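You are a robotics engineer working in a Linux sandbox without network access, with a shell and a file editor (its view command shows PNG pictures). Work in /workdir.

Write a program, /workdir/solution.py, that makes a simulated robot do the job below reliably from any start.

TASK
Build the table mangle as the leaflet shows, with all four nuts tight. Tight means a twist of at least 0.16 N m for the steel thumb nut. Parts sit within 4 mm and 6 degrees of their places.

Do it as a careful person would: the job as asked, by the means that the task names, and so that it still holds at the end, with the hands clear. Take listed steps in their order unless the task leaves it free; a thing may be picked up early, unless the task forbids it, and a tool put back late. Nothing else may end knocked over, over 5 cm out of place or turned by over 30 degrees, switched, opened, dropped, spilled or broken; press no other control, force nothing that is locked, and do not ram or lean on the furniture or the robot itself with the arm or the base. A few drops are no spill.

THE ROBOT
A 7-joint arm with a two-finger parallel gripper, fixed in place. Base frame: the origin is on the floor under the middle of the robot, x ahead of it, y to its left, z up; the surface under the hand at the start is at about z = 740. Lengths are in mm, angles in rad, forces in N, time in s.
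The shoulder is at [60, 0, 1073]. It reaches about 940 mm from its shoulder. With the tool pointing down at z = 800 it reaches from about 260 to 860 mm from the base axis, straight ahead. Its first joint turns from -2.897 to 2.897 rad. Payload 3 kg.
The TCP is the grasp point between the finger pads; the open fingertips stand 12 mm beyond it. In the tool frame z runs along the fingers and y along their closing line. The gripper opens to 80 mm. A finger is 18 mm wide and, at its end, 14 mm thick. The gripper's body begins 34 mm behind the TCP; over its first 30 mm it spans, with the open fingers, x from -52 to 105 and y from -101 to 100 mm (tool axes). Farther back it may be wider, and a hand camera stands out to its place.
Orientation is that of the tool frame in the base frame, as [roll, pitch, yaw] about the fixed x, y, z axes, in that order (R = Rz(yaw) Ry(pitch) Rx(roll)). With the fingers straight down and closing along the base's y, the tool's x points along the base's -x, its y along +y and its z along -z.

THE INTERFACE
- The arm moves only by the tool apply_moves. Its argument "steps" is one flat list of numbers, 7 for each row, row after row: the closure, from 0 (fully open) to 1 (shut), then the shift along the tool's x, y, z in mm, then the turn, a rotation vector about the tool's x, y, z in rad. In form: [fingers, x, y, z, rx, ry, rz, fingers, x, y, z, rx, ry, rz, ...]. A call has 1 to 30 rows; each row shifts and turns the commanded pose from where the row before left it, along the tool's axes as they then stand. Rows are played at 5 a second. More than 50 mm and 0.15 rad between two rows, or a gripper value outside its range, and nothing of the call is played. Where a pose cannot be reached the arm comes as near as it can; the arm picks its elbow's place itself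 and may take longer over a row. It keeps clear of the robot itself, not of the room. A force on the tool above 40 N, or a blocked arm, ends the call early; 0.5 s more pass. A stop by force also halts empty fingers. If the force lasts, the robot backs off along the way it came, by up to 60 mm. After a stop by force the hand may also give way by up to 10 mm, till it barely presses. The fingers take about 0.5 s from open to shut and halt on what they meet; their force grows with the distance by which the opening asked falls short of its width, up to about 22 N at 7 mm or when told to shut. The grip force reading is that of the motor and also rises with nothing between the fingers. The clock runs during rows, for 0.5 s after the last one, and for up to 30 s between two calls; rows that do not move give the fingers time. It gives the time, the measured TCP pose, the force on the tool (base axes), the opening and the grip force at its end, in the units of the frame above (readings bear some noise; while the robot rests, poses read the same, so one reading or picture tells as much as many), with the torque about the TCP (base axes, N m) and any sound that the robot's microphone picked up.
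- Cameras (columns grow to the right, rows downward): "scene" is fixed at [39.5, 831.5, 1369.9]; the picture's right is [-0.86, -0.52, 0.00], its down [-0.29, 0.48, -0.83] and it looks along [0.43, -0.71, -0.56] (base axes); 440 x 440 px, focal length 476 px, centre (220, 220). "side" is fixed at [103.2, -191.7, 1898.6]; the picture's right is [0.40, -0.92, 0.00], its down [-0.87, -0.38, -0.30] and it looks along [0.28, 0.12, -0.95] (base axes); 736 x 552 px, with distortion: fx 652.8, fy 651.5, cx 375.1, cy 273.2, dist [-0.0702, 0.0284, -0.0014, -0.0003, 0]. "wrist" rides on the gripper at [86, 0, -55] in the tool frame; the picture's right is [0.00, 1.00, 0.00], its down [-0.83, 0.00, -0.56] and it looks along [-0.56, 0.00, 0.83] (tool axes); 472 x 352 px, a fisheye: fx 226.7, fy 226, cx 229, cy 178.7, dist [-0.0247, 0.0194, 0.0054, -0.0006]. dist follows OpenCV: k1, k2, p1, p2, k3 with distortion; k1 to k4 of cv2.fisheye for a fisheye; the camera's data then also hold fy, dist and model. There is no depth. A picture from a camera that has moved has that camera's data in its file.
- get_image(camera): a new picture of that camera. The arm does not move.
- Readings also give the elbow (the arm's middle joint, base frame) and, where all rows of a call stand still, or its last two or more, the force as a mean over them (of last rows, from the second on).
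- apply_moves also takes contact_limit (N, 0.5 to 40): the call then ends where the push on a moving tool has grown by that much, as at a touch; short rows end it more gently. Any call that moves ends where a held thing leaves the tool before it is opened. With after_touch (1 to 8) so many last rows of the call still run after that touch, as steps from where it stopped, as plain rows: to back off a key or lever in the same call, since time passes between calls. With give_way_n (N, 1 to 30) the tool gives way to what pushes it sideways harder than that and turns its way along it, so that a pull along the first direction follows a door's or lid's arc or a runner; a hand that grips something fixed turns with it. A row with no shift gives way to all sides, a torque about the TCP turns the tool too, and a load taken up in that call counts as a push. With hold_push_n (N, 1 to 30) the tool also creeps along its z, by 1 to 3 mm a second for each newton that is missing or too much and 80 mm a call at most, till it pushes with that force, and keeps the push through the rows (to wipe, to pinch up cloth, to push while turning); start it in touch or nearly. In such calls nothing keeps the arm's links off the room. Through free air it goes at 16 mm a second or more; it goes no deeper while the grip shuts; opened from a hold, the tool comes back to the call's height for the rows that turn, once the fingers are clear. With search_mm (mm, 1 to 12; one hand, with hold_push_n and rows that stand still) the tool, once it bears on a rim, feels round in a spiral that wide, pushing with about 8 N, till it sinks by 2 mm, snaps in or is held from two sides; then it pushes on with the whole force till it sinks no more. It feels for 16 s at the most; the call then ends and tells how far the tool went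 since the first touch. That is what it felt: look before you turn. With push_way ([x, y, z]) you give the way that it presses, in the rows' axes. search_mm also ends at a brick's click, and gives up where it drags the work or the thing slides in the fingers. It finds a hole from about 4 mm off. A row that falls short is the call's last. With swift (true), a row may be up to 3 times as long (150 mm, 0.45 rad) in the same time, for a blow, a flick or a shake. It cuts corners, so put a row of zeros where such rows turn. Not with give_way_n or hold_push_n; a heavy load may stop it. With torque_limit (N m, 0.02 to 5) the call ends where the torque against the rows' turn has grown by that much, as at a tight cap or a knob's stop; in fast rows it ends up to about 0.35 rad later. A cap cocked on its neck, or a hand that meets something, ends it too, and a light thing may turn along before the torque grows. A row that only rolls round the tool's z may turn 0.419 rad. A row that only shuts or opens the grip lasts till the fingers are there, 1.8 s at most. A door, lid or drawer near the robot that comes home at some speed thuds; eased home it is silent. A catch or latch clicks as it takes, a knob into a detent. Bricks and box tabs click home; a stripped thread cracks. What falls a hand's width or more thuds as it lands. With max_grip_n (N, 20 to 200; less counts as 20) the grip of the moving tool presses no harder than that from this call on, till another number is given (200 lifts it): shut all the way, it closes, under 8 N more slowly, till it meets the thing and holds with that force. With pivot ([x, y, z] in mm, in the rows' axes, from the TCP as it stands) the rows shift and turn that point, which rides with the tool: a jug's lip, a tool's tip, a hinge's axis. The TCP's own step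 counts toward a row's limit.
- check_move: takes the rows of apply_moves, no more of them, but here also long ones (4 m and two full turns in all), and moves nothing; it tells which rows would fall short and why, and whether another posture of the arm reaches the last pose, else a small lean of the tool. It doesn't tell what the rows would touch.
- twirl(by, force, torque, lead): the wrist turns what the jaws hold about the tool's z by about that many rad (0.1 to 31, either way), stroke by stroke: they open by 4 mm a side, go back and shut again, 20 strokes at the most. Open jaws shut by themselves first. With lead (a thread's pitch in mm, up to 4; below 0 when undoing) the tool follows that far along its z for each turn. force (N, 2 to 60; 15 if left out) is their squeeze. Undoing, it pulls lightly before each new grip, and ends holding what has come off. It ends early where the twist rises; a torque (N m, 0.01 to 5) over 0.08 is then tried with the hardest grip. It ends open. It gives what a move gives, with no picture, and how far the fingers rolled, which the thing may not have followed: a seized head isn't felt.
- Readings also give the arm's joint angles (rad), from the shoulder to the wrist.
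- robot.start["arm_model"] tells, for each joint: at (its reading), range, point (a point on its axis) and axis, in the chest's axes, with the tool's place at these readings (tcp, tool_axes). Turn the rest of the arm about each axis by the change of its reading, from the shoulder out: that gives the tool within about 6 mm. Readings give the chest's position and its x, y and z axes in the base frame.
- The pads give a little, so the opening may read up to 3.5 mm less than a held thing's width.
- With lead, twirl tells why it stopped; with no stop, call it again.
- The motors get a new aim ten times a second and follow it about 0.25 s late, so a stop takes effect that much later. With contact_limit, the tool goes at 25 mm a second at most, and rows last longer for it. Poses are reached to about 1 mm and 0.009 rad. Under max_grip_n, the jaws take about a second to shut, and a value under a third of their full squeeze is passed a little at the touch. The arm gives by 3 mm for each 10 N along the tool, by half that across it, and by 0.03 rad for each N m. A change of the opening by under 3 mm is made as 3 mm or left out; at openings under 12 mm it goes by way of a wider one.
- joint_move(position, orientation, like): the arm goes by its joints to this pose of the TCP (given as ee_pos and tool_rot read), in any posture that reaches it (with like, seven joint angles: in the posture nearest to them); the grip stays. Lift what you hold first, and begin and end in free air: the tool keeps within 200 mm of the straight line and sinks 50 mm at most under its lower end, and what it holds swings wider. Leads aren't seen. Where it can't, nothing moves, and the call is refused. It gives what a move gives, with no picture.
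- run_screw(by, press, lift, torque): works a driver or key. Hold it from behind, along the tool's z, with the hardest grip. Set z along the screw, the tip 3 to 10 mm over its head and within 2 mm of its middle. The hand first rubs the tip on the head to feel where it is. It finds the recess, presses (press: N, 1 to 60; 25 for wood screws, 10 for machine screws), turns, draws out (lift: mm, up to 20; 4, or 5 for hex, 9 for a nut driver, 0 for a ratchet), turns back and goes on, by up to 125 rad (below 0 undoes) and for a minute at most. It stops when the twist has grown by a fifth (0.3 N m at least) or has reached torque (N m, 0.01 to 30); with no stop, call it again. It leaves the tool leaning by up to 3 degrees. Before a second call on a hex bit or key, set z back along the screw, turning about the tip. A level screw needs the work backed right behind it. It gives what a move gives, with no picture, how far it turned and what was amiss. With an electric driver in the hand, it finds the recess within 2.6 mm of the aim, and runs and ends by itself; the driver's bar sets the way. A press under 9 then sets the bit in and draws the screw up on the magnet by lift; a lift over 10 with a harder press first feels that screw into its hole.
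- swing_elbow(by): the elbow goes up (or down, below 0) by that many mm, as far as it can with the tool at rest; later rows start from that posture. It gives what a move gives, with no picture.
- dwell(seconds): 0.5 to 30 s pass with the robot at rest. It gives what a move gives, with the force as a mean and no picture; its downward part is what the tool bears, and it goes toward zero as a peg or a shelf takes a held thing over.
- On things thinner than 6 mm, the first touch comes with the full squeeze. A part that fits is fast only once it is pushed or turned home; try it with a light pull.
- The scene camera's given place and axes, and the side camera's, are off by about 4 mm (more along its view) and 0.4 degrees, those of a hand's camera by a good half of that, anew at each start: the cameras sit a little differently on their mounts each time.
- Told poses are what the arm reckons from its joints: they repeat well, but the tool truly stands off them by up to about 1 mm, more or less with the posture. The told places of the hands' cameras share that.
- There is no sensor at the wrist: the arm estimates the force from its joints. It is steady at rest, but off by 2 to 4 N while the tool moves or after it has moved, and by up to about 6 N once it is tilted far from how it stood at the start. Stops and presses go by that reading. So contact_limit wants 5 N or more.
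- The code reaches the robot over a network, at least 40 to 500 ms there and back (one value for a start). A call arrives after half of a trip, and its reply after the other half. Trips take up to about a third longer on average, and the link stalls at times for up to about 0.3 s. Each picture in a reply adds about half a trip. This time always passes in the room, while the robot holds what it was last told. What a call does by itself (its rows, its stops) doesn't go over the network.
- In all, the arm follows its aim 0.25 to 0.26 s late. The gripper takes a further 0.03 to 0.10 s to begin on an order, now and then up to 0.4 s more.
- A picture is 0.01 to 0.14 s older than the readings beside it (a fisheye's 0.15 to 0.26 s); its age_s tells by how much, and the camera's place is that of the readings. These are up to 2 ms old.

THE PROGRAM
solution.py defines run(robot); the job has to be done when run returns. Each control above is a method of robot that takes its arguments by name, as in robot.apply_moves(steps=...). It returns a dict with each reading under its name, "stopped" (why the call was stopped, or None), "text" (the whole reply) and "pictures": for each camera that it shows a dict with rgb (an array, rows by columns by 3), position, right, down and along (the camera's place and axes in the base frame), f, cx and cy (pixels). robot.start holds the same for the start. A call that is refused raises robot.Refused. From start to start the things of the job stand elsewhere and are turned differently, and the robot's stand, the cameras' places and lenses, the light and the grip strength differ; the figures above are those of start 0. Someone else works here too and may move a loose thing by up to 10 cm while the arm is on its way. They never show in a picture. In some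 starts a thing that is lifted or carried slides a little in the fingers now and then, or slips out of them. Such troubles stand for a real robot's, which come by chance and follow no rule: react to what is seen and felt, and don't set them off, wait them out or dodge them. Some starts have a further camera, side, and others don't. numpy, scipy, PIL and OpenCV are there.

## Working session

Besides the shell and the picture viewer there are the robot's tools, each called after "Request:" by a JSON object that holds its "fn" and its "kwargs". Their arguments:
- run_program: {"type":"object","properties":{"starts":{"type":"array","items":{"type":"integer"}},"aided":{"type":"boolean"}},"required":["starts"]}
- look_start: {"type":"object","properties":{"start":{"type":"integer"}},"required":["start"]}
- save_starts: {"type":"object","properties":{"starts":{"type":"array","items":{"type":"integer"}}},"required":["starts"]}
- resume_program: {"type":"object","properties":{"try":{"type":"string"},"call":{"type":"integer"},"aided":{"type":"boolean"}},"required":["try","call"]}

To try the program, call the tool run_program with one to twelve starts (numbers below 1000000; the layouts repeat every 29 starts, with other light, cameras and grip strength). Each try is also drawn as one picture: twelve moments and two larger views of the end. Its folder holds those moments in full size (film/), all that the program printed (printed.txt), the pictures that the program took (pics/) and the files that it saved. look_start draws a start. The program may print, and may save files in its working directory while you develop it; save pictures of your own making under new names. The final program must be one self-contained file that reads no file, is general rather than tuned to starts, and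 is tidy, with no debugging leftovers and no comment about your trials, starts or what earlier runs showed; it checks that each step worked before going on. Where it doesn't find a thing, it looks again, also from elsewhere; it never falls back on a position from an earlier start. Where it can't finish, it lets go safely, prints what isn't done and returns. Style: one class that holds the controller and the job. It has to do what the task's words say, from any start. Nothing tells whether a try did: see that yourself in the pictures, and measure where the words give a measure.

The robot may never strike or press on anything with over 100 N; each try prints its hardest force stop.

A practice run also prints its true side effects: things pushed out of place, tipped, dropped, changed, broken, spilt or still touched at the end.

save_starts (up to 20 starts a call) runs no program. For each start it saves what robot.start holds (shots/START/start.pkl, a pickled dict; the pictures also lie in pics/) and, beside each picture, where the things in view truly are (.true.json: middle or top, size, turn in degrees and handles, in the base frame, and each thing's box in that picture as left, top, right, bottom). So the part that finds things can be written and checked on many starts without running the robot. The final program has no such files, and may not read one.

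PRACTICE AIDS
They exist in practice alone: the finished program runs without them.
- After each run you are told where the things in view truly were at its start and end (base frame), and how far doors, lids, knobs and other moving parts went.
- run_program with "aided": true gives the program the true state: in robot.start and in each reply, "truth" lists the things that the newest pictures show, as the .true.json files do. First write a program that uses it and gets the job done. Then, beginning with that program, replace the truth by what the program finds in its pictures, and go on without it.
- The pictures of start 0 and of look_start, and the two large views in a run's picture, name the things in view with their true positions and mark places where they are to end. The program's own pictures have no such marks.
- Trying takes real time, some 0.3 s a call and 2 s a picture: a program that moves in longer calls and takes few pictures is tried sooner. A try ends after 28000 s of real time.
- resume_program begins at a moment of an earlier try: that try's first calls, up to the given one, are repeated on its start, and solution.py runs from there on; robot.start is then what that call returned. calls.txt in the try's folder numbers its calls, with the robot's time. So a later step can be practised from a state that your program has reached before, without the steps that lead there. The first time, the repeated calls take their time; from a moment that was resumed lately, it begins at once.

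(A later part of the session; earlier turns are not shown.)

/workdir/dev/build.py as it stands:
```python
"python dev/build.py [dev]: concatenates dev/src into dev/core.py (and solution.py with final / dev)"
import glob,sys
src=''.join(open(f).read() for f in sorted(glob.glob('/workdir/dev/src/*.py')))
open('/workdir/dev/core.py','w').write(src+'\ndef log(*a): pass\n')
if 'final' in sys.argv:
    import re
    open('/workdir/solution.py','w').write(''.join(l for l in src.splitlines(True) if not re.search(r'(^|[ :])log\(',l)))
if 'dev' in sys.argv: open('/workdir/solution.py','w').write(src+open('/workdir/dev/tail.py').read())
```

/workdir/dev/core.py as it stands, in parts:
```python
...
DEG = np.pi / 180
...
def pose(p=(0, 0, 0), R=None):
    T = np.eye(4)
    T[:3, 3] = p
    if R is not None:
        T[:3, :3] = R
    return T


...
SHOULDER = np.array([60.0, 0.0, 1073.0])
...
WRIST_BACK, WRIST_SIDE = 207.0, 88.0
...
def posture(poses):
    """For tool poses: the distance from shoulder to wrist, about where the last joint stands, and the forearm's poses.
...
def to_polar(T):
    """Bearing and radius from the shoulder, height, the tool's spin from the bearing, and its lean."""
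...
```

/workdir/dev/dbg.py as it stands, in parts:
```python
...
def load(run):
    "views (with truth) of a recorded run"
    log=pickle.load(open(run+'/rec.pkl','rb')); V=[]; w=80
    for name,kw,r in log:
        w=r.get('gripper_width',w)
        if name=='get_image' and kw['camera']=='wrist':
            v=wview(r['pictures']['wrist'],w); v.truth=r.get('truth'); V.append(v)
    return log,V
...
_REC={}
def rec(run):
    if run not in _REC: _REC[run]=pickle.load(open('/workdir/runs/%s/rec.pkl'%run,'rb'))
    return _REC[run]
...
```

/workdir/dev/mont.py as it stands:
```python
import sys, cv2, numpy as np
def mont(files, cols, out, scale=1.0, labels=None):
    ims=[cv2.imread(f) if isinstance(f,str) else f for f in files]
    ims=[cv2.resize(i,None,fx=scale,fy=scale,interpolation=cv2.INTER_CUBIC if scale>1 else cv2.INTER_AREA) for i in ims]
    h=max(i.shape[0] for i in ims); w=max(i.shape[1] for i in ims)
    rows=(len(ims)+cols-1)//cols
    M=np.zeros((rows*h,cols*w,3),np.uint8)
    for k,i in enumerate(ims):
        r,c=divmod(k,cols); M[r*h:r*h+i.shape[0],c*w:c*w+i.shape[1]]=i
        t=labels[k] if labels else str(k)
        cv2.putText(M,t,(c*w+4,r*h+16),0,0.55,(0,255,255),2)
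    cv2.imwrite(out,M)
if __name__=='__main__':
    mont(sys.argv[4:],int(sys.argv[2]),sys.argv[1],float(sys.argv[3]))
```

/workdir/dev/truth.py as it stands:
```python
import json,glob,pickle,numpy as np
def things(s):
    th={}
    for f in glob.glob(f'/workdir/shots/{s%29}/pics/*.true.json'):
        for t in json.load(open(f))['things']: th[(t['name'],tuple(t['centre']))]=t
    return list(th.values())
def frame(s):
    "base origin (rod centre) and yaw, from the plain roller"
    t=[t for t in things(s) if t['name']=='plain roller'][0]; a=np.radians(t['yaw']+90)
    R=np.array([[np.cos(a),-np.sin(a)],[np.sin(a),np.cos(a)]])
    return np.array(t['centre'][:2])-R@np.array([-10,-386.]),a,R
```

```bash
cd /workdir; cat > dev/t71.py <<'EOF'
from dbg import *
import dbg
rows=[]
for run in sorted(glob.glob('/workdir/runs/024_*')+glob.glob('/workdir/runs/03[01]_*')+glob.glob('/workdir/runs/02[6-9]_*')):
    run=os.path.basename(run)
    if not os.path.exists('/workdir/runs/%s/rec.pkl'%run): continue
    for i,(n,k,r) in enumerate(rec(run)):
        if n=='apply_moves': rows.append((run,i,pose(r['ee_pos'],Rotation.from_euler('xyz',r['tool_rot']).as_matrix()),r['joint angles']))
    dbg._REC.clear()
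pickle.dump(rows,open('/workdir/dev/joints.pkl','wb'))
EOF
python dev/t71.py; cat > dev/t72.py <<'EOF'
from dbg import *
rows=pickle.load(open('/workdir/dev/joints.pkl','rb'))
T=np.array([r[2] for r in rows]); J=np.array([r[3] for r in rows])
st,roll,F=posture(T); F=F[:len(T)]; fore=F[:,:3,0]; along=T[:,:3,2]
side=(T[:,:3,3]-WRIST_BACK*along-F[:,:3,3])/WRIST_SIDE
b=np.arctan2((fore*side).sum(1),(fore*along).sum(1))
for lo in np.arange(-.8,2.2,.2):
    m=(b>=lo)&(b<lo+.2)
    if m.any(): print('%.1f n %4d j6 %s j7err %s |j3| %s |j5| %s'%(lo,m.sum(),np.percentile(J[m,5],(0,10,50,90,100)),np.percentile(np.abs(J[m,6]-roll[m]),(50,90,100)),np.percentile(np.abs(J[m,2]),(50,90,100)),np.percentile(np.abs(J[m,4]),(50,90,100))))
last=None
for i in np.flatnonzero(b<0.25):
    key=(rows[i][0],rows[i][1]//15)
    if key!=last: print(rows[i][:2],'r %.0f z %.0f'%(np.linalg.norm((T[i,:3,3]-SHOULDER)[:2]),T[i,2,3]),'lean',to_polar(T[i])[4:]/DEG,'b %.2f'%b[i],J[i])
    last=key
EOF
python dev/t72.py
```

```text
-0.8 n   46 j6 [-0.58 -0.57 -0.57 -0.33 -0.3 ] j7err [0.17 0.71 0.75] |j3| [0.41 0.53 0.56] |j5| [0.69 2.18 2.25]
-0.6 n   54 j6 [-0.57 -0.4   0.36  0.55  0.66] j7err [2.17 2.26 2.35] |j3| [0.4  0.74 1.84] |j5| [1.78 2.01 2.13]
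-0.4 n   54 j6 [-0.39 -0.33 -0.21  0.25  0.36] j7err [0.7  1.77 2.2 ] |j3| [0.58 1.93 2.04] |j5| [0.38 2.02 2.14]
-0.2 n  159 j6 [-0.3  -0.12 -0.04  0.01  0.41] j7err [0.33 1.2  2.1 ] |j3| [0.08 0.45 1.82] |j5| [0.34 1.14 1.88]
-0.0 n  407 j6 [0.01 0.05 0.14 0.2  0.46] j7err [0.19 0.52 0.79] |j3| [0.13 0.39 0.77] |j5| [0.26 0.73 1.34]
0.2 n  967 j6 [-0.58  0.24  0.34  0.41  0.62] j7err [0.17 0.41 2.85] |j3| [0.21 0.5  2.64] |j5| [0.26 0.74 2.88]
0.4 n 1604 j6 [0.39 0.44 0.53 0.6  0.83] j7err [0.1  0.3  0.67] |j3| [0.2  0.49 1.87] |j5| [0.15 0.51 1.57]
0.6 n 3911 j6 [-0.57  0.64  0.72  0.79  0.97] j7err [0.04 0.18 2.88] |j3| [0.21 0.5  1.43] |j5| [0.06 0.35 2.24]
0.8 n 1633 j6 [-0.58  0.81  0.87  0.99  1.15] j7err [0.07 0.19 3.07] |j3| [0.22 0.48 1.43] |j5| [0.15 0.46 2.52]
1.0 n  490 j6 [-0.58  1.02  1.08  1.18  1.34] j7err [0.08 0.19 3.12] |j3| [0.21 0.56 2.23] |j5| [0.21 0.53 2.52]
1.2 n  105 j6 [1.2  1.22 1.29 1.39 1.5 ] j7err [0.07 0.16 0.26] |j3| [0.24 0.47 0.75] |j5| [0.11 0.46 0.82]
1.4 n   40 j6 [1.41 1.41 1.46 1.53 1.59] j7err [0.08 0.13 0.16] |j3| [0.23 0.41 0.47] |j5| [0.11 0.26 0.35]
('024_start320', 81) r 317 z 814 lean [-0.22  0.39] b 0.17 [-0.81  0.02 -0.32  2.96  0.01  0.17  0.8 ]
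('024_start320', 90) r 316 z 784 lean [-0.18  0.35] b 0.05 [-0.9   0.16 -0.13  2.93  0.33  0.06  0.57]
('024_start320', 161) r 287 z 760 lean [-13.87   5.89] b 0.25 [-1.03  0.28  0.47  2.82 -1.22  0.41 -0.07]
('024_start320', 167) r 316 z 768 lean [-15.42   0.18] b 0.24 [-1.04  0.27  0.46  2.77 -1.34  0.4  -0.33]
('024_start320', 180) r 316 z 754 lean [0.   0.02] b -0.07 [-0.72  0.33  0.    2.81 -1.06  0.   -0.7 ]
('024_start320', 235) r 441 z 772 lean [-0.15 -0.14] b 0.21 [-0.74  0.44  0.46  2.51 -0.71  0.3  -0.2 ]
('024_start320', 528) r 420 z 792 lean [ 0.34 -0.02] b 0.23 [-0.79  0.3   0.36  2.62 -0.41  0.25  0.7 ]
('024_start320', 548) r 353 z 814 lean [ 0.19 -0.14] b 0.20 [-0.86  0.12  0.72  2.85 -0.35  0.21  1.41]
('024_start320', 555) r 354 z 755 lean [-0.23  0.25] b 0.01 [-0.5   0.37  0.24  2.72 -0.95  0.11  1.88]
('024_start320', 674) r 324 z 814 lean [0.23 0.32] b 0.17 [-0.6   0.03 -0.3   2.94  0.07  0.17 -0.38]
('024_start320', 677) r 324 z 792 lean [ 0.18 -0.24] b 0.07 [-0.68  0.14 -0.15  2.92  0.31  0.08 -0.55]
('024_start320', 734) r 324 z 818 lean [-0.19  0.11] b 0.18 [-0.9   0.01 -0.4   2.95  0.    0.18  0.79]
('024_start320', 737) r 324 z 797 lean [-0.19  0.1 ] b 0.10 [-0.95  0.12 -0.28  2.93  0.27  0.11  0.59]
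('024_start320', 750) r 387 z 838 lean [  2.7  -23.43] b -0.37 [ 0.7  -0.48 -1.94  2.7  -2.03  0.25 -0.15]
('024_start321', 144) r 420 z 792 lean [0.   0.02] b 0.23 [ 0.41  0.27  0.04  2.64 -0.04  0.23 -1.36]
('024_start321', 422) r 445 z 760 lean [ 0.29 -0.12] b 0.19 [ 0.69  0.42  0.06  2.53 -0.1   0.19 -0.38]
('024_start321', 548) r 455 z 758 lean [ 0.15 -0.12] b 0.20 [-0.35  0.47 -0.27  2.48  0.53  0.25 -0.78]
('024_start321', 631) r 488 z 814 lean [  4.03 -14.46] b -0.05 [-0.43  0.33  0.18  2.56  0.42  0.01 -0.66]
('024_start321', 650) r 468 z 759 lean [ 0.13 -0.14] b 0.23 [-0.22  0.46 -0.07  2.46  0.15  0.23 -0.38]
('024_start321', 741) r 348 z 818 lean [-0.08 -0.12] b 0.20 [ 0.31  0.06 -0.38  2.88  0.11  0.21 -1.93]
('024_start321', 753) r 469 z 847 lean [ -1.84 -18.51] b -0.08 [ 0.37  0.21 -0.18  2.68  0.28 -0.07 -1.66]
('024_start323', 60) r 330 z 794 lean [-14.34  -3.57] b 0.22 [ 0.07  0.14 -0.03  2.82 -1.21  0.26 -0.73]
('024_start323', 186) r 426 z 792 lean [-0.11 -0.05] b 0.23 [ 0.41  0.3   0.24  2.62 -0.3   0.25  1.09]
('024_start323', 395) r 472 z 761 lean [0.19 0.08] b 0.24 [ 0.62  0.48  0.26  2.43 -0.43  0.28 -0.06]
('024_start323', 464) r 368 z 816 lean [0.09 0.01] b 0.22 [ 0.23  0.1   0.11  2.82 -0.04  0.22 -0.03]
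('024_start323', 467) r 367 z 794 lean [0.09 0.01] b 0.15 [ 0.25  0.19  0.08  2.8  -0.09  0.15  0.  ]
('024_start323', 543) r 465 z 759 lean [-0.19 -0.08] b 0.22 [-0.34  0.46 -0.21  2.46  0.38  0.24 -0.68]
('024_start323', 571) r 450 z 758 lean [-0.03  0.11] b 0.20 [-0.6   0.44 -0.17  2.51  0.34  0.21 -0.72]
('024_start323', 690) r 314 z 818 lean [-0.11  0.03] b 0.17 [ 0.44 -0.01 -0.45  2.98 -0.04  0.17 -1.54]
('024_start323', 705) r 433 z 833 lean [ -5.45 -22.94] b -0.31 [ 0.96  0.29 -0.74  2.81 -0.3  -0.3  -0.98]
('024_start324', 365) r 397 z 795 lean [-0.05  0.17] b 0.20 [ 1.01  0.23  0.15  2.71 -0.18  0.21 -0.38]
('024_start324', 389) r 445 z 761 lean [-0.11  0.13] b 0.20 [ 1.26  0.42  0.1   2.53 -0.22  0.2  -0.72]
('024_start324', 390) r 445 z 756 lean [-0.11  0.13] b 0.19 [ 1.26  0.43  0.1   2.52 -0.23  0.19 -0.72]
('024_start324', 410) r 318 z 816 lean [0.03 0.01] b 0.17 [ 1.04  0.01  0.13  2.97 -0.    0.17 -0.43]
('024_start324', 434) r 355 z 809 lean [-1.16  0.3 ] b 0.19 [ 0.98  0.11 -0.01  2.85 -0.1   0.2  -1.21]
('024_start324', 435) r 355 z 809 lean [-1.11  0.28] b 0.19 [ 0.98  0.11 -0.01  2.85 -0.1   0.2  -1.22]
('024_start324', 455) r 331 z 816 lean [-0.2   0.04] b 0.18 [ 1.31  0.04 -0.21  2.93  0.02  0.18  0.21]
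('024_start324', 601) r 367 z 815 lean [-0.2  -0.04] b 0.22 [ 0.08  0.1   0.03  2.82 -0.03  0.22 -0.14]
('024_start324', 632) r 413 z 792 lean [-0.08 -0.03] b 0.21 [-0.01  0.27  0.03  2.66 -0.05  0.21 -0.34]
('024_start324', 681) r 331 z 818 lean [ 0.23 -0.2 ] b 0.18 [ 0.66  0.02  0.1   2.93  0.01  0.18 -1.18]
('024_start324', 692) r 443 z 846 lean [ -4.32 -18.62] b -0.13 [ 1.22  0.18 -0.39  2.66 -1.07 -0.05 -0.44]
('024_start326', 223) r 470 z 766 lean [ 0.14 -0.05] b 0.25 [ 1.36  0.43 -0.02  2.46  0.04  0.25 -0.6 ]
('024_start326', 405) r 377 z 816 lean [-0.23  0.03] b 0.24 [ 0.82  0.12  0.1   2.79 -0.07  0.24 -0.32]
('024_start326', 505) r 419 z 792 lean [-0.06  0.13] b 0.23 [ 0.92  0.28  0.15  2.64 -0.18  0.23 -0.94]
('024_start326', 558) r 467 z 758 lean [ 0.02 -0.12] b 0.22 [ 0.76  0.45 -0.04  2.46  0.08  0.23 -0.52]
('024_start326', 662) r 410 z 797 lean [0.08 0.12] b 0.23 [ 0.16  0.26  0.28  2.67 -0.29  0.24 -1.67]
('024_start326', 675) r 535 z 839 lean [  0.21 -23.75] b -0.14 [ 0.74  0.37 -0.09  2.47 -0.64 -0.13 -1.03]
('024_start327', 109) r 321 z 814 lean [0.03 0.09] b 0.17 [-0.64  0.02  0.23  2.96 -0.03  0.17 -1.2 ]
('024_start327', 127) r 452 z 766 lean [-0.51  0.21] b 0.22 [-0.89  0.41  0.09  2.51 -0.2   0.23 -1.41]
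('024_start327', 191) r 467 z 771 lean [-0.08 -0.28] b 0.25 [-0.42  0.42  0.16  2.47 -0.26  0.26  0.6 ]
('024_start327', 484) r 424 z 792 lean [-0.03  0.11] b 0.24 [-1.26  0.31 -0.36  2.61  0.42  0.26 -0.75]
('024_start327', 530) r 396 z 813 lean [ 0.13 -0.06] b 0.25 [-0.67  0.2  -0.52  2.71  0.38  0.27 -0.74]
('024_start327', 556) r 353 z 814 lean [0.02 0.  ] b 0.20 [-0.53  0.09 -0.44  2.85  0.2   0.2  -0.25]
('024_start327', 597) r 305 z 814 lean [ 0.1  -0.03] b 0.14 [-0.43 -0.01 -0.19  3.    0.01  0.14 -0.31]
('024_start327', 600) r 303 z 793 lean [-0.27 -0.21] b 0.04 [-0.46  0.1  -0.12  2.99  0.16  0.04 -0.41]
('024_start327', 671) r 305 z 819 lean [0.11 0.05] b 0.16 [-0.92 -0.03 -0.33  3.01 -0.05  0.16 -1.72]
('024_start327', 675) r 306 z 798 lean [0.11 0.05] b 0.08 [-0.93  0.08 -0.22  2.98  0.25  0.08 -1.92]
('024_start327', 690) r 391 z 828 lean [ -0.17 -18.55] b -0.25 [-0.62  0.16 -0.23  2.91 -0.18 -0.25 -1.45]
('024_start328', 140) r 372 z 815 lean [0.12 0.09] b 0.23 [ 0.24  0.13  0.48  2.79 -0.26  0.24 -1.37]
('024_start328', 459) r 417 z 792 lean [-0.04  0.08] b 0.22 [ 0.65  0.33  0.52  2.62 -0.62  0.29  1.56]
('024_start328', 658) r 426 z 763 lean [-0.11 -0.29] b 0.16 [ 0.26  0.38 -0.04  2.6   0.08  0.16  1.03]
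('024_start328', 660) r 426 z 758 lean [-0.11 -0.29] b 0.14 [ 0.25  0.4  -0.04  2.59  0.09  0.15  1.02]
('024_start331', 121) r 367 z 814 lean [-0.05 -0.34] b 0.21 [-0.01  0.13  0.54  2.81 -0.3   0.22 -0.85]
('024_start331', 448) r 451 z 759 lean [ 0.14 -0.06] b 0.20 [ 0.61  0.45  0.22  2.5  -0.43  0.23 -0.19]
('024_start331', 450) r 452 z 754 lean [0.14 0.41] b 0.20 [ 0.61  0.46  0.22  2.48 -0.43  0.23 -0.19]
('024_start331', 490) r 364 z 814 lean [ 0.09 -0.15] b 0.21 [-0.07  0.1   0.03  2.83 -0.01  0.21 -0.38]
('024_start331', 495) r 363 z 754 lean [-0.36  0.04] b 0.03 [-0.04  0.34 -0.01  2.77 -0.05  0.03 -0.35]
('024_start331', 517) r 426 z 792 lean [ 0.21 -0.22] b 0.23 [-0.46  0.3  -0.23  2.62  0.29  0.24 -0.66]
('024_start331', 540) r 390 z 813 lean [-0.04 -0.14] b 0.24 [-0.03  0.15 -0.16  2.75  0.1   0.24 -0.5 ]
('024_start331', 579) r 315 z 814 lean [-0.19 -0.08] b 0.15 [-0.07  0.01  0.    2.98 -0.02  0.15 -0.38]
('024_start331', 585) r 314 z 754 lean [-0.19 -0.08] b -0.08 [-0.05  0.3  -0.02  2.92 -0.04 -0.08 -0.35]
('024_start331', 635) r 322 z 818 lean [-0.11 -0.1 ] b 0.17 [ 0.    0.01  0.17  2.96 -0.02  0.17  0.19]
('024_start331', 646) r 426 z 844 lean [ -4.66 -18.19] b -0.15 [ 0.4   0.16 -0.35  2.67 -1.26 -0.03 -0.25]
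('024_start333', 125) r 391 z 792 lean [0.09 0.02] b 0.18 [ 0.69  0.23  0.03  2.73 -0.02  0.18 -0.22]
('024_start333', 231) r 378 z 805 lean [-0.17 -0.31] b 0.19 [ 0.72  0.17  0.24  2.78 -0.22  0.2   1.27]
('024_start333', 348) r 485 z 756 lean [-0.34 -0.16] b 0.25 [ 0.72  0.56  0.46  2.35 -0.76  0.36  0.11]
('024_start333', 367) r 354 z 815 lean [-0.03  0.11] b 0.21 [ 0.45  0.11  0.72  2.85 -0.34  0.23 -0.26]
('024_start333', 419) r 435 z 762 lean [0.21 0.  ] b 0.18 [ 0.55  0.43  0.29  2.54 -0.55  0.22  0.39]
('024_start333', 420) r 435 z 757 lean [0.21 0.  ] b 0.17 [ 0.56  0.44  0.27  2.53 -0.56  0.21  0.41]
('024_start333', 452) r 695 z 782 lean [ -2.21 -25.63] b 0.02 [ 0.57  0.91  0.53  1.76 -1.34  0.33  1.03]
('024_start333', 715) r 379 z 818 lean [-0.1  -0.06] b 0.24 [ 0.27  0.11  0.09  2.78 -0.04  0.24  0.76]
('024_start333', 720) r 380 z 759 lean [-0.05 -0.11] b 0.07 [ 0.32  0.34  0.02  2.73 -0.11  0.07  0.81]
('024_start333', 736) r 380 z 797 lean [ 0.27 -0.01] b 0.18 [ 0.19  0.2   0.14  2.76 -0.13  0.18  0.81]
('024_start333', 750) r 502 z 827 lean [  3.54 -17.97] b -0.07 [ 0.27  0.33  0.24  2.56 -0.21 -0.05 -1.66]
('024_start336', 63) r 486 z 754 lean [ 0.29 -0.08] b 0.25 [-0.2   0.49 -0.05  2.4   0.13  0.25  1.43]
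('024_start336', 76) r 417 z 795 lean [-0.23  0.02] b 0.23 [ 0.39  0.28  0.33  2.64 -0.38  0.26  0.89]
('024_start336', 103) r 457 z 782 lean [-10.73 -10.41] b -0.18 [ 0.26  0.43  0.44  2.46 -1.37  0.34 -1.17]
('024_start336', 105) r 457 z 770 lean [-10.72 -10.51] b -0.17 [ 0.28  0.47  0.41  2.44 -1.43  0.34 -1.12]
('024_start342', 68) r 426 z 779 lean [-0.3   0.06] b 0.20 [ 0.08  0.34 -0.15  2.6   0.22  0.21 -0.8 ]
('024_start342', 86) r 573 z 781 lean [ -2.24 -14.74] b 0.07 [-0.17  0.57 -0.18  2.25  0.39  0.08 -0.17]
('024_start342', 90) r 572 z 756 lean [ -2.32 -14.73] b 0.02 [-0.21  0.64 -0.13  2.23  0.4   0.03 -0.18]
('024_start342', 162) r 479 z 759 lean [ 0.1 -0.1] b 0.25 [ 0.12  0.47  0.02  2.42 -0.03  0.25 -1.43]
('024_start342', 436) r 427 z 794 lean [-0.09 -0.03] b 0.24 [ 0.08  0.29 -0.16  2.62  0.18  0.25 -0.44]
('024_start342', 690) r 568 z 845 lean [  1.71 -20.36] b 0.03 [-0.26  0.39  0.14  2.38 -0.15  0.03 -1.57]
('024_start345', 122) r 322 z 815 lean [ 0.1  -0.07] b 0.16 [ 0.48  0.02  0.24  2.95 -0.02  0.16 -1.25]
('024_start345', 325) r 359 z 816 lean [-0.03  0.12] b 0.22 [ 0.15  0.14  0.81  2.83 -0.44  0.24 -0.2 ]
('024_start345', 330) r 360 z 756 lean [-0.03  0.12] b 0.03 [ 0.51  0.39  0.35  2.7  -1.02  0.15  0.26]
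('024_start345', 350) r 381 z 817 lean [0.29 0.14] b 0.25 [ 0.97  0.13  0.28  2.77 -0.13  0.25 -0.19]
('024_start345', 376) r 434 z 761 lean [-0.03  0.12] b 0.17 [ 1.18  0.41  0.14  2.56 -0.31  0.19  0.27]
('024_start345', 397) r 402 z 794 lean [-0.04 -0.14] b 0.20 [ 1.06  0.26  0.34  2.68 -0.4   0.23 -0.08]
('024_start345', 425) r 484 z 754 lean [ 0.13 -0.2 ] b 0.24 [ 0.69  0.5   0.14  2.4  -0.26  0.26  1.68]
('024_start345', 647) r 438 z 763 lean [ 0.06 -0.07] b 0.18 [ 0.08  0.4   0.04  2.56 -0.08  0.18  0.89]
('024_start345', 660) r 469 z 827 lean [  5.7 -16.8] b -0.12 [ 0.02  0.29  0.45  2.65  0.34 -0.06 -2.27]
('026_start336', 33) r 461 z 759 lean [-0.09 -0.17] b 0.21 [ 0.24  0.47  0.26  2.46 -0.49  0.25  1.32]
('026_start336', 81) r 425 z 782 lean [  6.06 -24.88] b -0.53 [ 0.11  0.56  0.69  2.77  0.34 -0.53 -0.74]
('026_start336', 100) r 425 z 796 lean [-0.09 -0.11] b 0.24 [ 0.74  0.27  0.06  2.63 -0.07  0.25 -1.75]
('026_start336', 105) r 426 z 788 lean [0.23 0.27] b 0.23 [ 0.74  0.3   0.06  2.62 -0.06  0.23 -1.76]
('026_start336', 122) r 373 z 820 lean [0.01 0.03] b 0.25 [ 0.42  0.1  -0.01  2.8   0.    0.24  1.82]
('028_start331', 5) r 408 z 810 lean [ 19.71 -18.69] b -0.44 [-0.33  0.23 -0.42  2.63  1.72  0.41 -2.4 ]
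('029_start331', 5) r 408 z 810 lean [ 19.85 -18.87] b -0.44 [-0.28  0.23 -0.46  2.63  1.73  0.42 -2.41]
('029_start331', 16) r 322 z 781 lean [-40.75 -18.62] b -0.73 [ 0.9   0.85 -0.54  2.52  2.19 -0.37 -3.29]
('029_start331', 94) r 354 z 823 lean [-0.09  0.11] b 0.23 [-0.09  0.05 -0.34  2.86  0.07  0.23 -0.05]
('029_start331', 109) r 324 z 814 lean [-0.18 -0.09] b 0.16 [-0.03  0.03 -0.39  2.95  0.06  0.16 -0.51]
('029_start331', 120) r 326 z 754 lean [ 0.08 -0.09] b -0.05 [-0.36  0.32  0.06  2.85  0.59 -0.03 -0.89]
('029_start331', 142) r 353 z 824 lean [0.02 0.11] b 0.24 [-0.41  0.04 -0.04  2.86  0.01  0.24 -0.01]
('030_start331', 5) r 408 z 810 lean [ 19.93 -18.7 ] b -0.44 [-0.33  0.23 -0.42  2.63  1.72  0.41 -2.4 ]
('030_start331', 15) r 417 z 794 lean [ 19.   -18.76] b -0.44 [-0.31  0.3  -0.4   2.58  1.78  0.42 -2.43]
('030_start331', 30) r 407 z 790 lean [ 16.22 -21.42] b -0.49 [-0.85  0.29  0.13  2.57  2.    0.25 -2.58]
('030_start331', 45) r 394 z 810 lean [ 20.59 -17.62] b -0.44 [-0.71  0.18 -0.07  2.66  1.68  0.36 -2.44]
('030_start331', 100) r 330 z 790 lean [25.45 -8.62] b -0.43 [ 0.17  0.22 -0.74  2.78  1.54  0.59 -2.72]
('030_start331', 105) r 331 z 783 lean [25.44 -9.01] b -0.43 [ 0.16  0.26 -0.72  2.77  1.59  0.61 -2.74]
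('030_start331', 173) r 333 z 814 lean [0.08 0.04] b 0.18 [-0.36  0.05 -0.12  2.92  0.04  0.18 -0.45]
('030_start331', 180) r 332 z 785 lean [-0.42  0.07] b 0.07 [-0.38  0.18 -0.08  2.9   0.1   0.07 -0.64]
('030_start331', 196) r 336 z 814 lean [-0.06  0.1 ] b 0.18 [-0.29  0.05 -0.2   2.91  0.06  0.18 -0.34]
('030_start331', 210) r 335 z 814 lean [ 0.16 -0.06] b 0.18 [-0.53  0.05  0.03  2.92  0.01  0.18 -1.03]
('031_start415', 139) r 373 z 818 lean [-0.23  0.02] b 0.24 [ 0.69  0.1   0.09  2.8  -0.05  0.24 -1.53]
('031_start415', 454) r 415 z 792 lean [0.01 0.24] b 0.22 [ 1.01  0.28  0.23  2.65 -0.28  0.24  1.32]
('031_start415', 647) r 424 z 796 lean [ 0.17 -0.08] b 0.24 [ 0.56  0.29 -0.29  2.62  0.33  0.26  0.86]
('031_start415', 661) r 496 z 838 lean [  4.87 -23.6 ] b -0.22 [ 0.09  0.34  0.53  2.61  0.44 -0.2  -2.24]
('031_start417', 121) r 311 z 819 lean [-0.02  0.23] b 0.18 [ 0.04 -0.02  0.4   2.99  0.04  0.18  1.96]
('031_start417', 138) r 442 z 772 lean [ 0.02 -0.09] b 0.21 [ 1.81 -0.72 -2.19  2.44 -1.23  0.6  -0.92]
('031_start417', 365) r 417 z 795 lean [0.02 0.01] b 0.23 [ 0.65  0.27  0.25  2.64 -0.28  0.24 -0.08]
('031_start417', 387) r 373 z 817 lean [-0.01  0.19] b 0.24 [ 0.56  0.11  0.25  2.8  -0.12  0.24 -0.44]
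('031_start417', 390) r 373 z 794 lean [-0.06  0.29] b 0.17 [ 0.6   0.2   0.19  2.78 -0.22  0.17 -0.36]
('031_start417', 438) r 472 z 760 lean [-0.15  0.01] b 0.24 [ 0.38  0.46  0.15  2.44 -0.28  0.25  1.18]
('031_start417', 460) r 429 z 792 lean [-0.08 -0.04] b 0.24 [-0.82  0.3  -0.19  2.61  0.22  0.25 -0.62]
('031_start417', 483) r 332 z 814 lean [ 0.06 -0.16] b 0.17 [-0.25  0.04 -0.18  2.92  0.06  0.17 -0.51]
('031_start417', 585) r 307 z 818 lean [0.11 0.04] b 0.16 [-0.56 -0.02 -0.12  3.   -0.01  0.17  0.97]
('031_start417', 600) r 372 z 839 lean [  2.8  -23.71] b -0.41 [ 1.31 -0.6  -1.84  2.76 -2.04  0.36 -0.25]
('031_start419', 107) r 382 z 797 lean [-0.22 -0.08] b 0.18 [ 1.01  0.21 -0.2   2.76  0.2   0.19 -1.01]
('031_start419', 343) r 463 z 760 lean [ 0.08 -0.03] b 0.22 [ 0.67  0.44  0.02  2.48 -0.04  0.23  0.41]
('031_start419', 345) r 464 z 756 lean [ 0.08 -0.03] b 0.21 [ 0.67  0.46  0.02  2.47 -0.04  0.21  0.41]
('031_start419', 540) r 377 z 814 lean [-0.03 -0.02] b 0.23 [ 0.63  0.16 -0.61  2.77  0.38  0.25 -0.75]
('031_start419', 633) r 308 z 818 lean [-0.08 -0.19] b 0.16 [ 0.59 -0.02 -0.45  3.   -0.07  0.16 -1.14]
('031_start419', 645) r 441 z 846 lean [ -7.16 -18.77] b -0.17 [ 1.19  0.23 -0.83  2.77 -0.23 -0.11 -0.94]
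('031_start424', 180) r 461 z 763 lean [ 0.25 -0.02] b 0.23 [ 0.85  0.43  0.06  2.49 -0.09  0.23 -1.06]
('031_start424', 477) r 468 z 760 lean [-0.    0.25] b 0.24 [ 0.88  0.45  0.04  2.46 -0.07  0.24 -0.33]
('031_start424', 550) r 472 z 760 lean [-0.12 -0.12] b 0.24 [ 1.02  0.47  0.15  2.44 -0.3   0.25  0.89]
('031_start424', 737) r 537 z 845 lean [  2.03 -19.47] b -0.01 [ 0.55  0.33  0.12  2.48  0.05 -0.   -1.75]
('031_start425', 689) r 444 z 763 lean [0.27 0.24] b 0.20 [ 1.06  0.41 -0.04  2.54  0.1   0.2  -0.31]
('031_start425', 690) r 444 z 758 lean [0.27 0.24] b 0.19 [ 1.05  0.42 -0.04  2.53  0.1   0.19 -0.31]
('031_start427', 163) r 369 z 817 lean [-0.09  0.12] b 0.23 [ 0.03  0.11  0.36  2.81 -0.17  0.24  1.94]
('031_start427', 166) r 368 z 795 lean [-0.09  0.12] b 0.16 [ 0.16  0.19  0.21  2.79 -0.24  0.17  1.98]
('031_start427', 217) r 339 z 781 lean [-0.33  0.49] b 0.08 [ 0.31  0.21 -0.1   2.87  0.19  0.08 -1.54]
('031_start427', 226) r 339 z 797 lean [ 0.27 -0.13] b 0.12 [ 0.31  0.13 -0.12  2.89  0.17  0.12 -1.54]
('031_start427', 594) r 470 z 760 lean [-0.02  0.11] b 0.24 [-0.7   0.47 -0.22  2.44  0.39  0.26 -0.7 ]
('031_start427', 729) r 414 z 793 lean [0.09 0.03] b 0.22 [ 0.04  0.28 -0.3   2.64  0.36  0.24 -0.64]
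('031_start427', 735) r 401 z 779 lean [-0.02  0.03] b 0.16 [ 0.1   0.35 -0.45  2.65  0.69  0.23 -2.55]
('031_start427', 750) r 384 z 789 lean [0.2  0.12] b 0.16 [ 0.23  0.28 -0.49  2.71  0.65  0.23 -2.45]
('031_start428', 161) r 395 z 796 lean [-0.01 -0.02] b 0.20 [ 1.24  0.22  0.13  2.72 -0.14  0.2  -1.04]
('031_start428', 165) r 395 z 790 lean [-0.04 -0.08] b 0.18 [ 1.24  0.25  0.13  2.71 -0.17  0.18 -1.02]
('031_start428', 424) r 465 z 761 lean [ 0.06 -0.03] b 0.23 [ 1.3   0.48  0.33  2.44 -0.56  0.28 -0.13]
('031_start428', 507) r 347 z 813 lean [ 0.26 -0.06] b 0.19 [ 0.1   0.07  0.03  2.88  0.02  0.19 -0.48]
('031_start428', 510) r 348 z 792 lean [-0.16  0.11] b 0.12 [ 0.12  0.17 -0.    2.86 -0.02  0.12 -0.45]
('031_start428', 537) r 417 z 792 lean [ 0.03 -0.23] b 0.22 [ 0.34  0.28  0.17  2.65 -0.21  0.23 -0.13]
('031_start428', 540) r 417 z 754 lean [-0.28  0.22] b 0.13 [ 0.41  0.41  0.08  2.61 -0.27  0.14 -0.07]
('031_start428', 587) r 259 z 756 lean [-6.34 13.73] b 0.25 [ 0.4   0.25  0.32  2.89 -0.76  0.32  0.19]
('031_start428', 600) r 329 z 814 lean [ 0.11 -0.02] b 0.17 [ 1.28  0.04 -0.01  2.93  0.01  0.17 -0.37]
('031_start428', 657) r 324 z 819 lean [0.   0.03] b 0.18 [ 1.35  0.01 -0.52  2.95  0.02  0.18 -1.54]
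('031_start428', 660) r 323 z 797 lean [-0.   -0.03] b 0.10 [ 1.28  0.12 -0.34  2.92  0.37  0.11 -1.79]
('031_start428', 675) r 450 z 828 lean [ -3.84 -17.49] b -0.14 [ 1.38  0.25 -0.33  2.72  0.08 -0.12 -1.36]
('031_start430', 147) r 437 z 774 lean [-0.77 -0.3 ] b 0.20 [-0.84  0.47  0.58  2.51 -0.87  0.34 -1.05]
('031_start430', 152) r 437 z 770 lean [ 0.3  -0.06] b 0.20 [-0.84  0.48  0.58  2.51 -0.85  0.33 -1.07]
('031_start430', 203) r 412 z 839 lean [ 25.26 -19.86] b -0.52 [-2.12  0.62  1.05  2.77 -0.79 -0.04 -2.39]
('031_start430', 210) r 426 z 783 lean [ 22.17 -29.64] b -0.73 [-1.44  0.63  0.42  2.73 -0.65 -0.56 -3.64]
('031_start430', 226) r 425 z 783 lean [ 22.1  -29.76] b -0.73 [-1.43  0.63  0.41  2.73 -0.66 -0.57 -3.64]
('031_start430', 240) r 426 z 787 lean [ 22.26 -29.22] b -0.71 [-1.4   0.61  0.38  2.72 -0.72 -0.56 -3.57]
('031_start434', 118) r 402 z 797 lean [ 0.11 -0.03] b 0.21 [-0.93  0.26  0.38  2.68 -0.4   0.24 -0.78]
('031_start434', 120) r 403 z 759 lean [0.14 0.03] b 0.11 [-0.79  0.39  0.21  2.64 -0.55  0.15 -0.67]
('031_start434', 357) r 425 z 794 lean [ 0.12 -0.08] b 0.24 [-0.54  0.3   0.31  2.62 -0.35  0.26 -0.07]
('031_start434', 360) r 426 z 756 lean [-0.08  0.16] b 0.15 [-0.44  0.42  0.19  2.57 -0.45  0.18  0.01]
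('031_start434', 677) r 449 z 812 lean [ 28.28 -18.21] b -0.56 [-2.54  0.66  1.1   2.67  0.35 -0.01 -3.16]
('031_start434', 748) r 431 z 764 lean [0.09 0.07] b 0.18 [-0.8   0.41 -0.26  2.56  0.51  0.21 -2.43]
('031_start434', 750) r 431 z 758 lean [-0.04  0.08] b 0.16 [-0.81  0.43 -0.25  2.55  0.52  0.2  -2.43]
```

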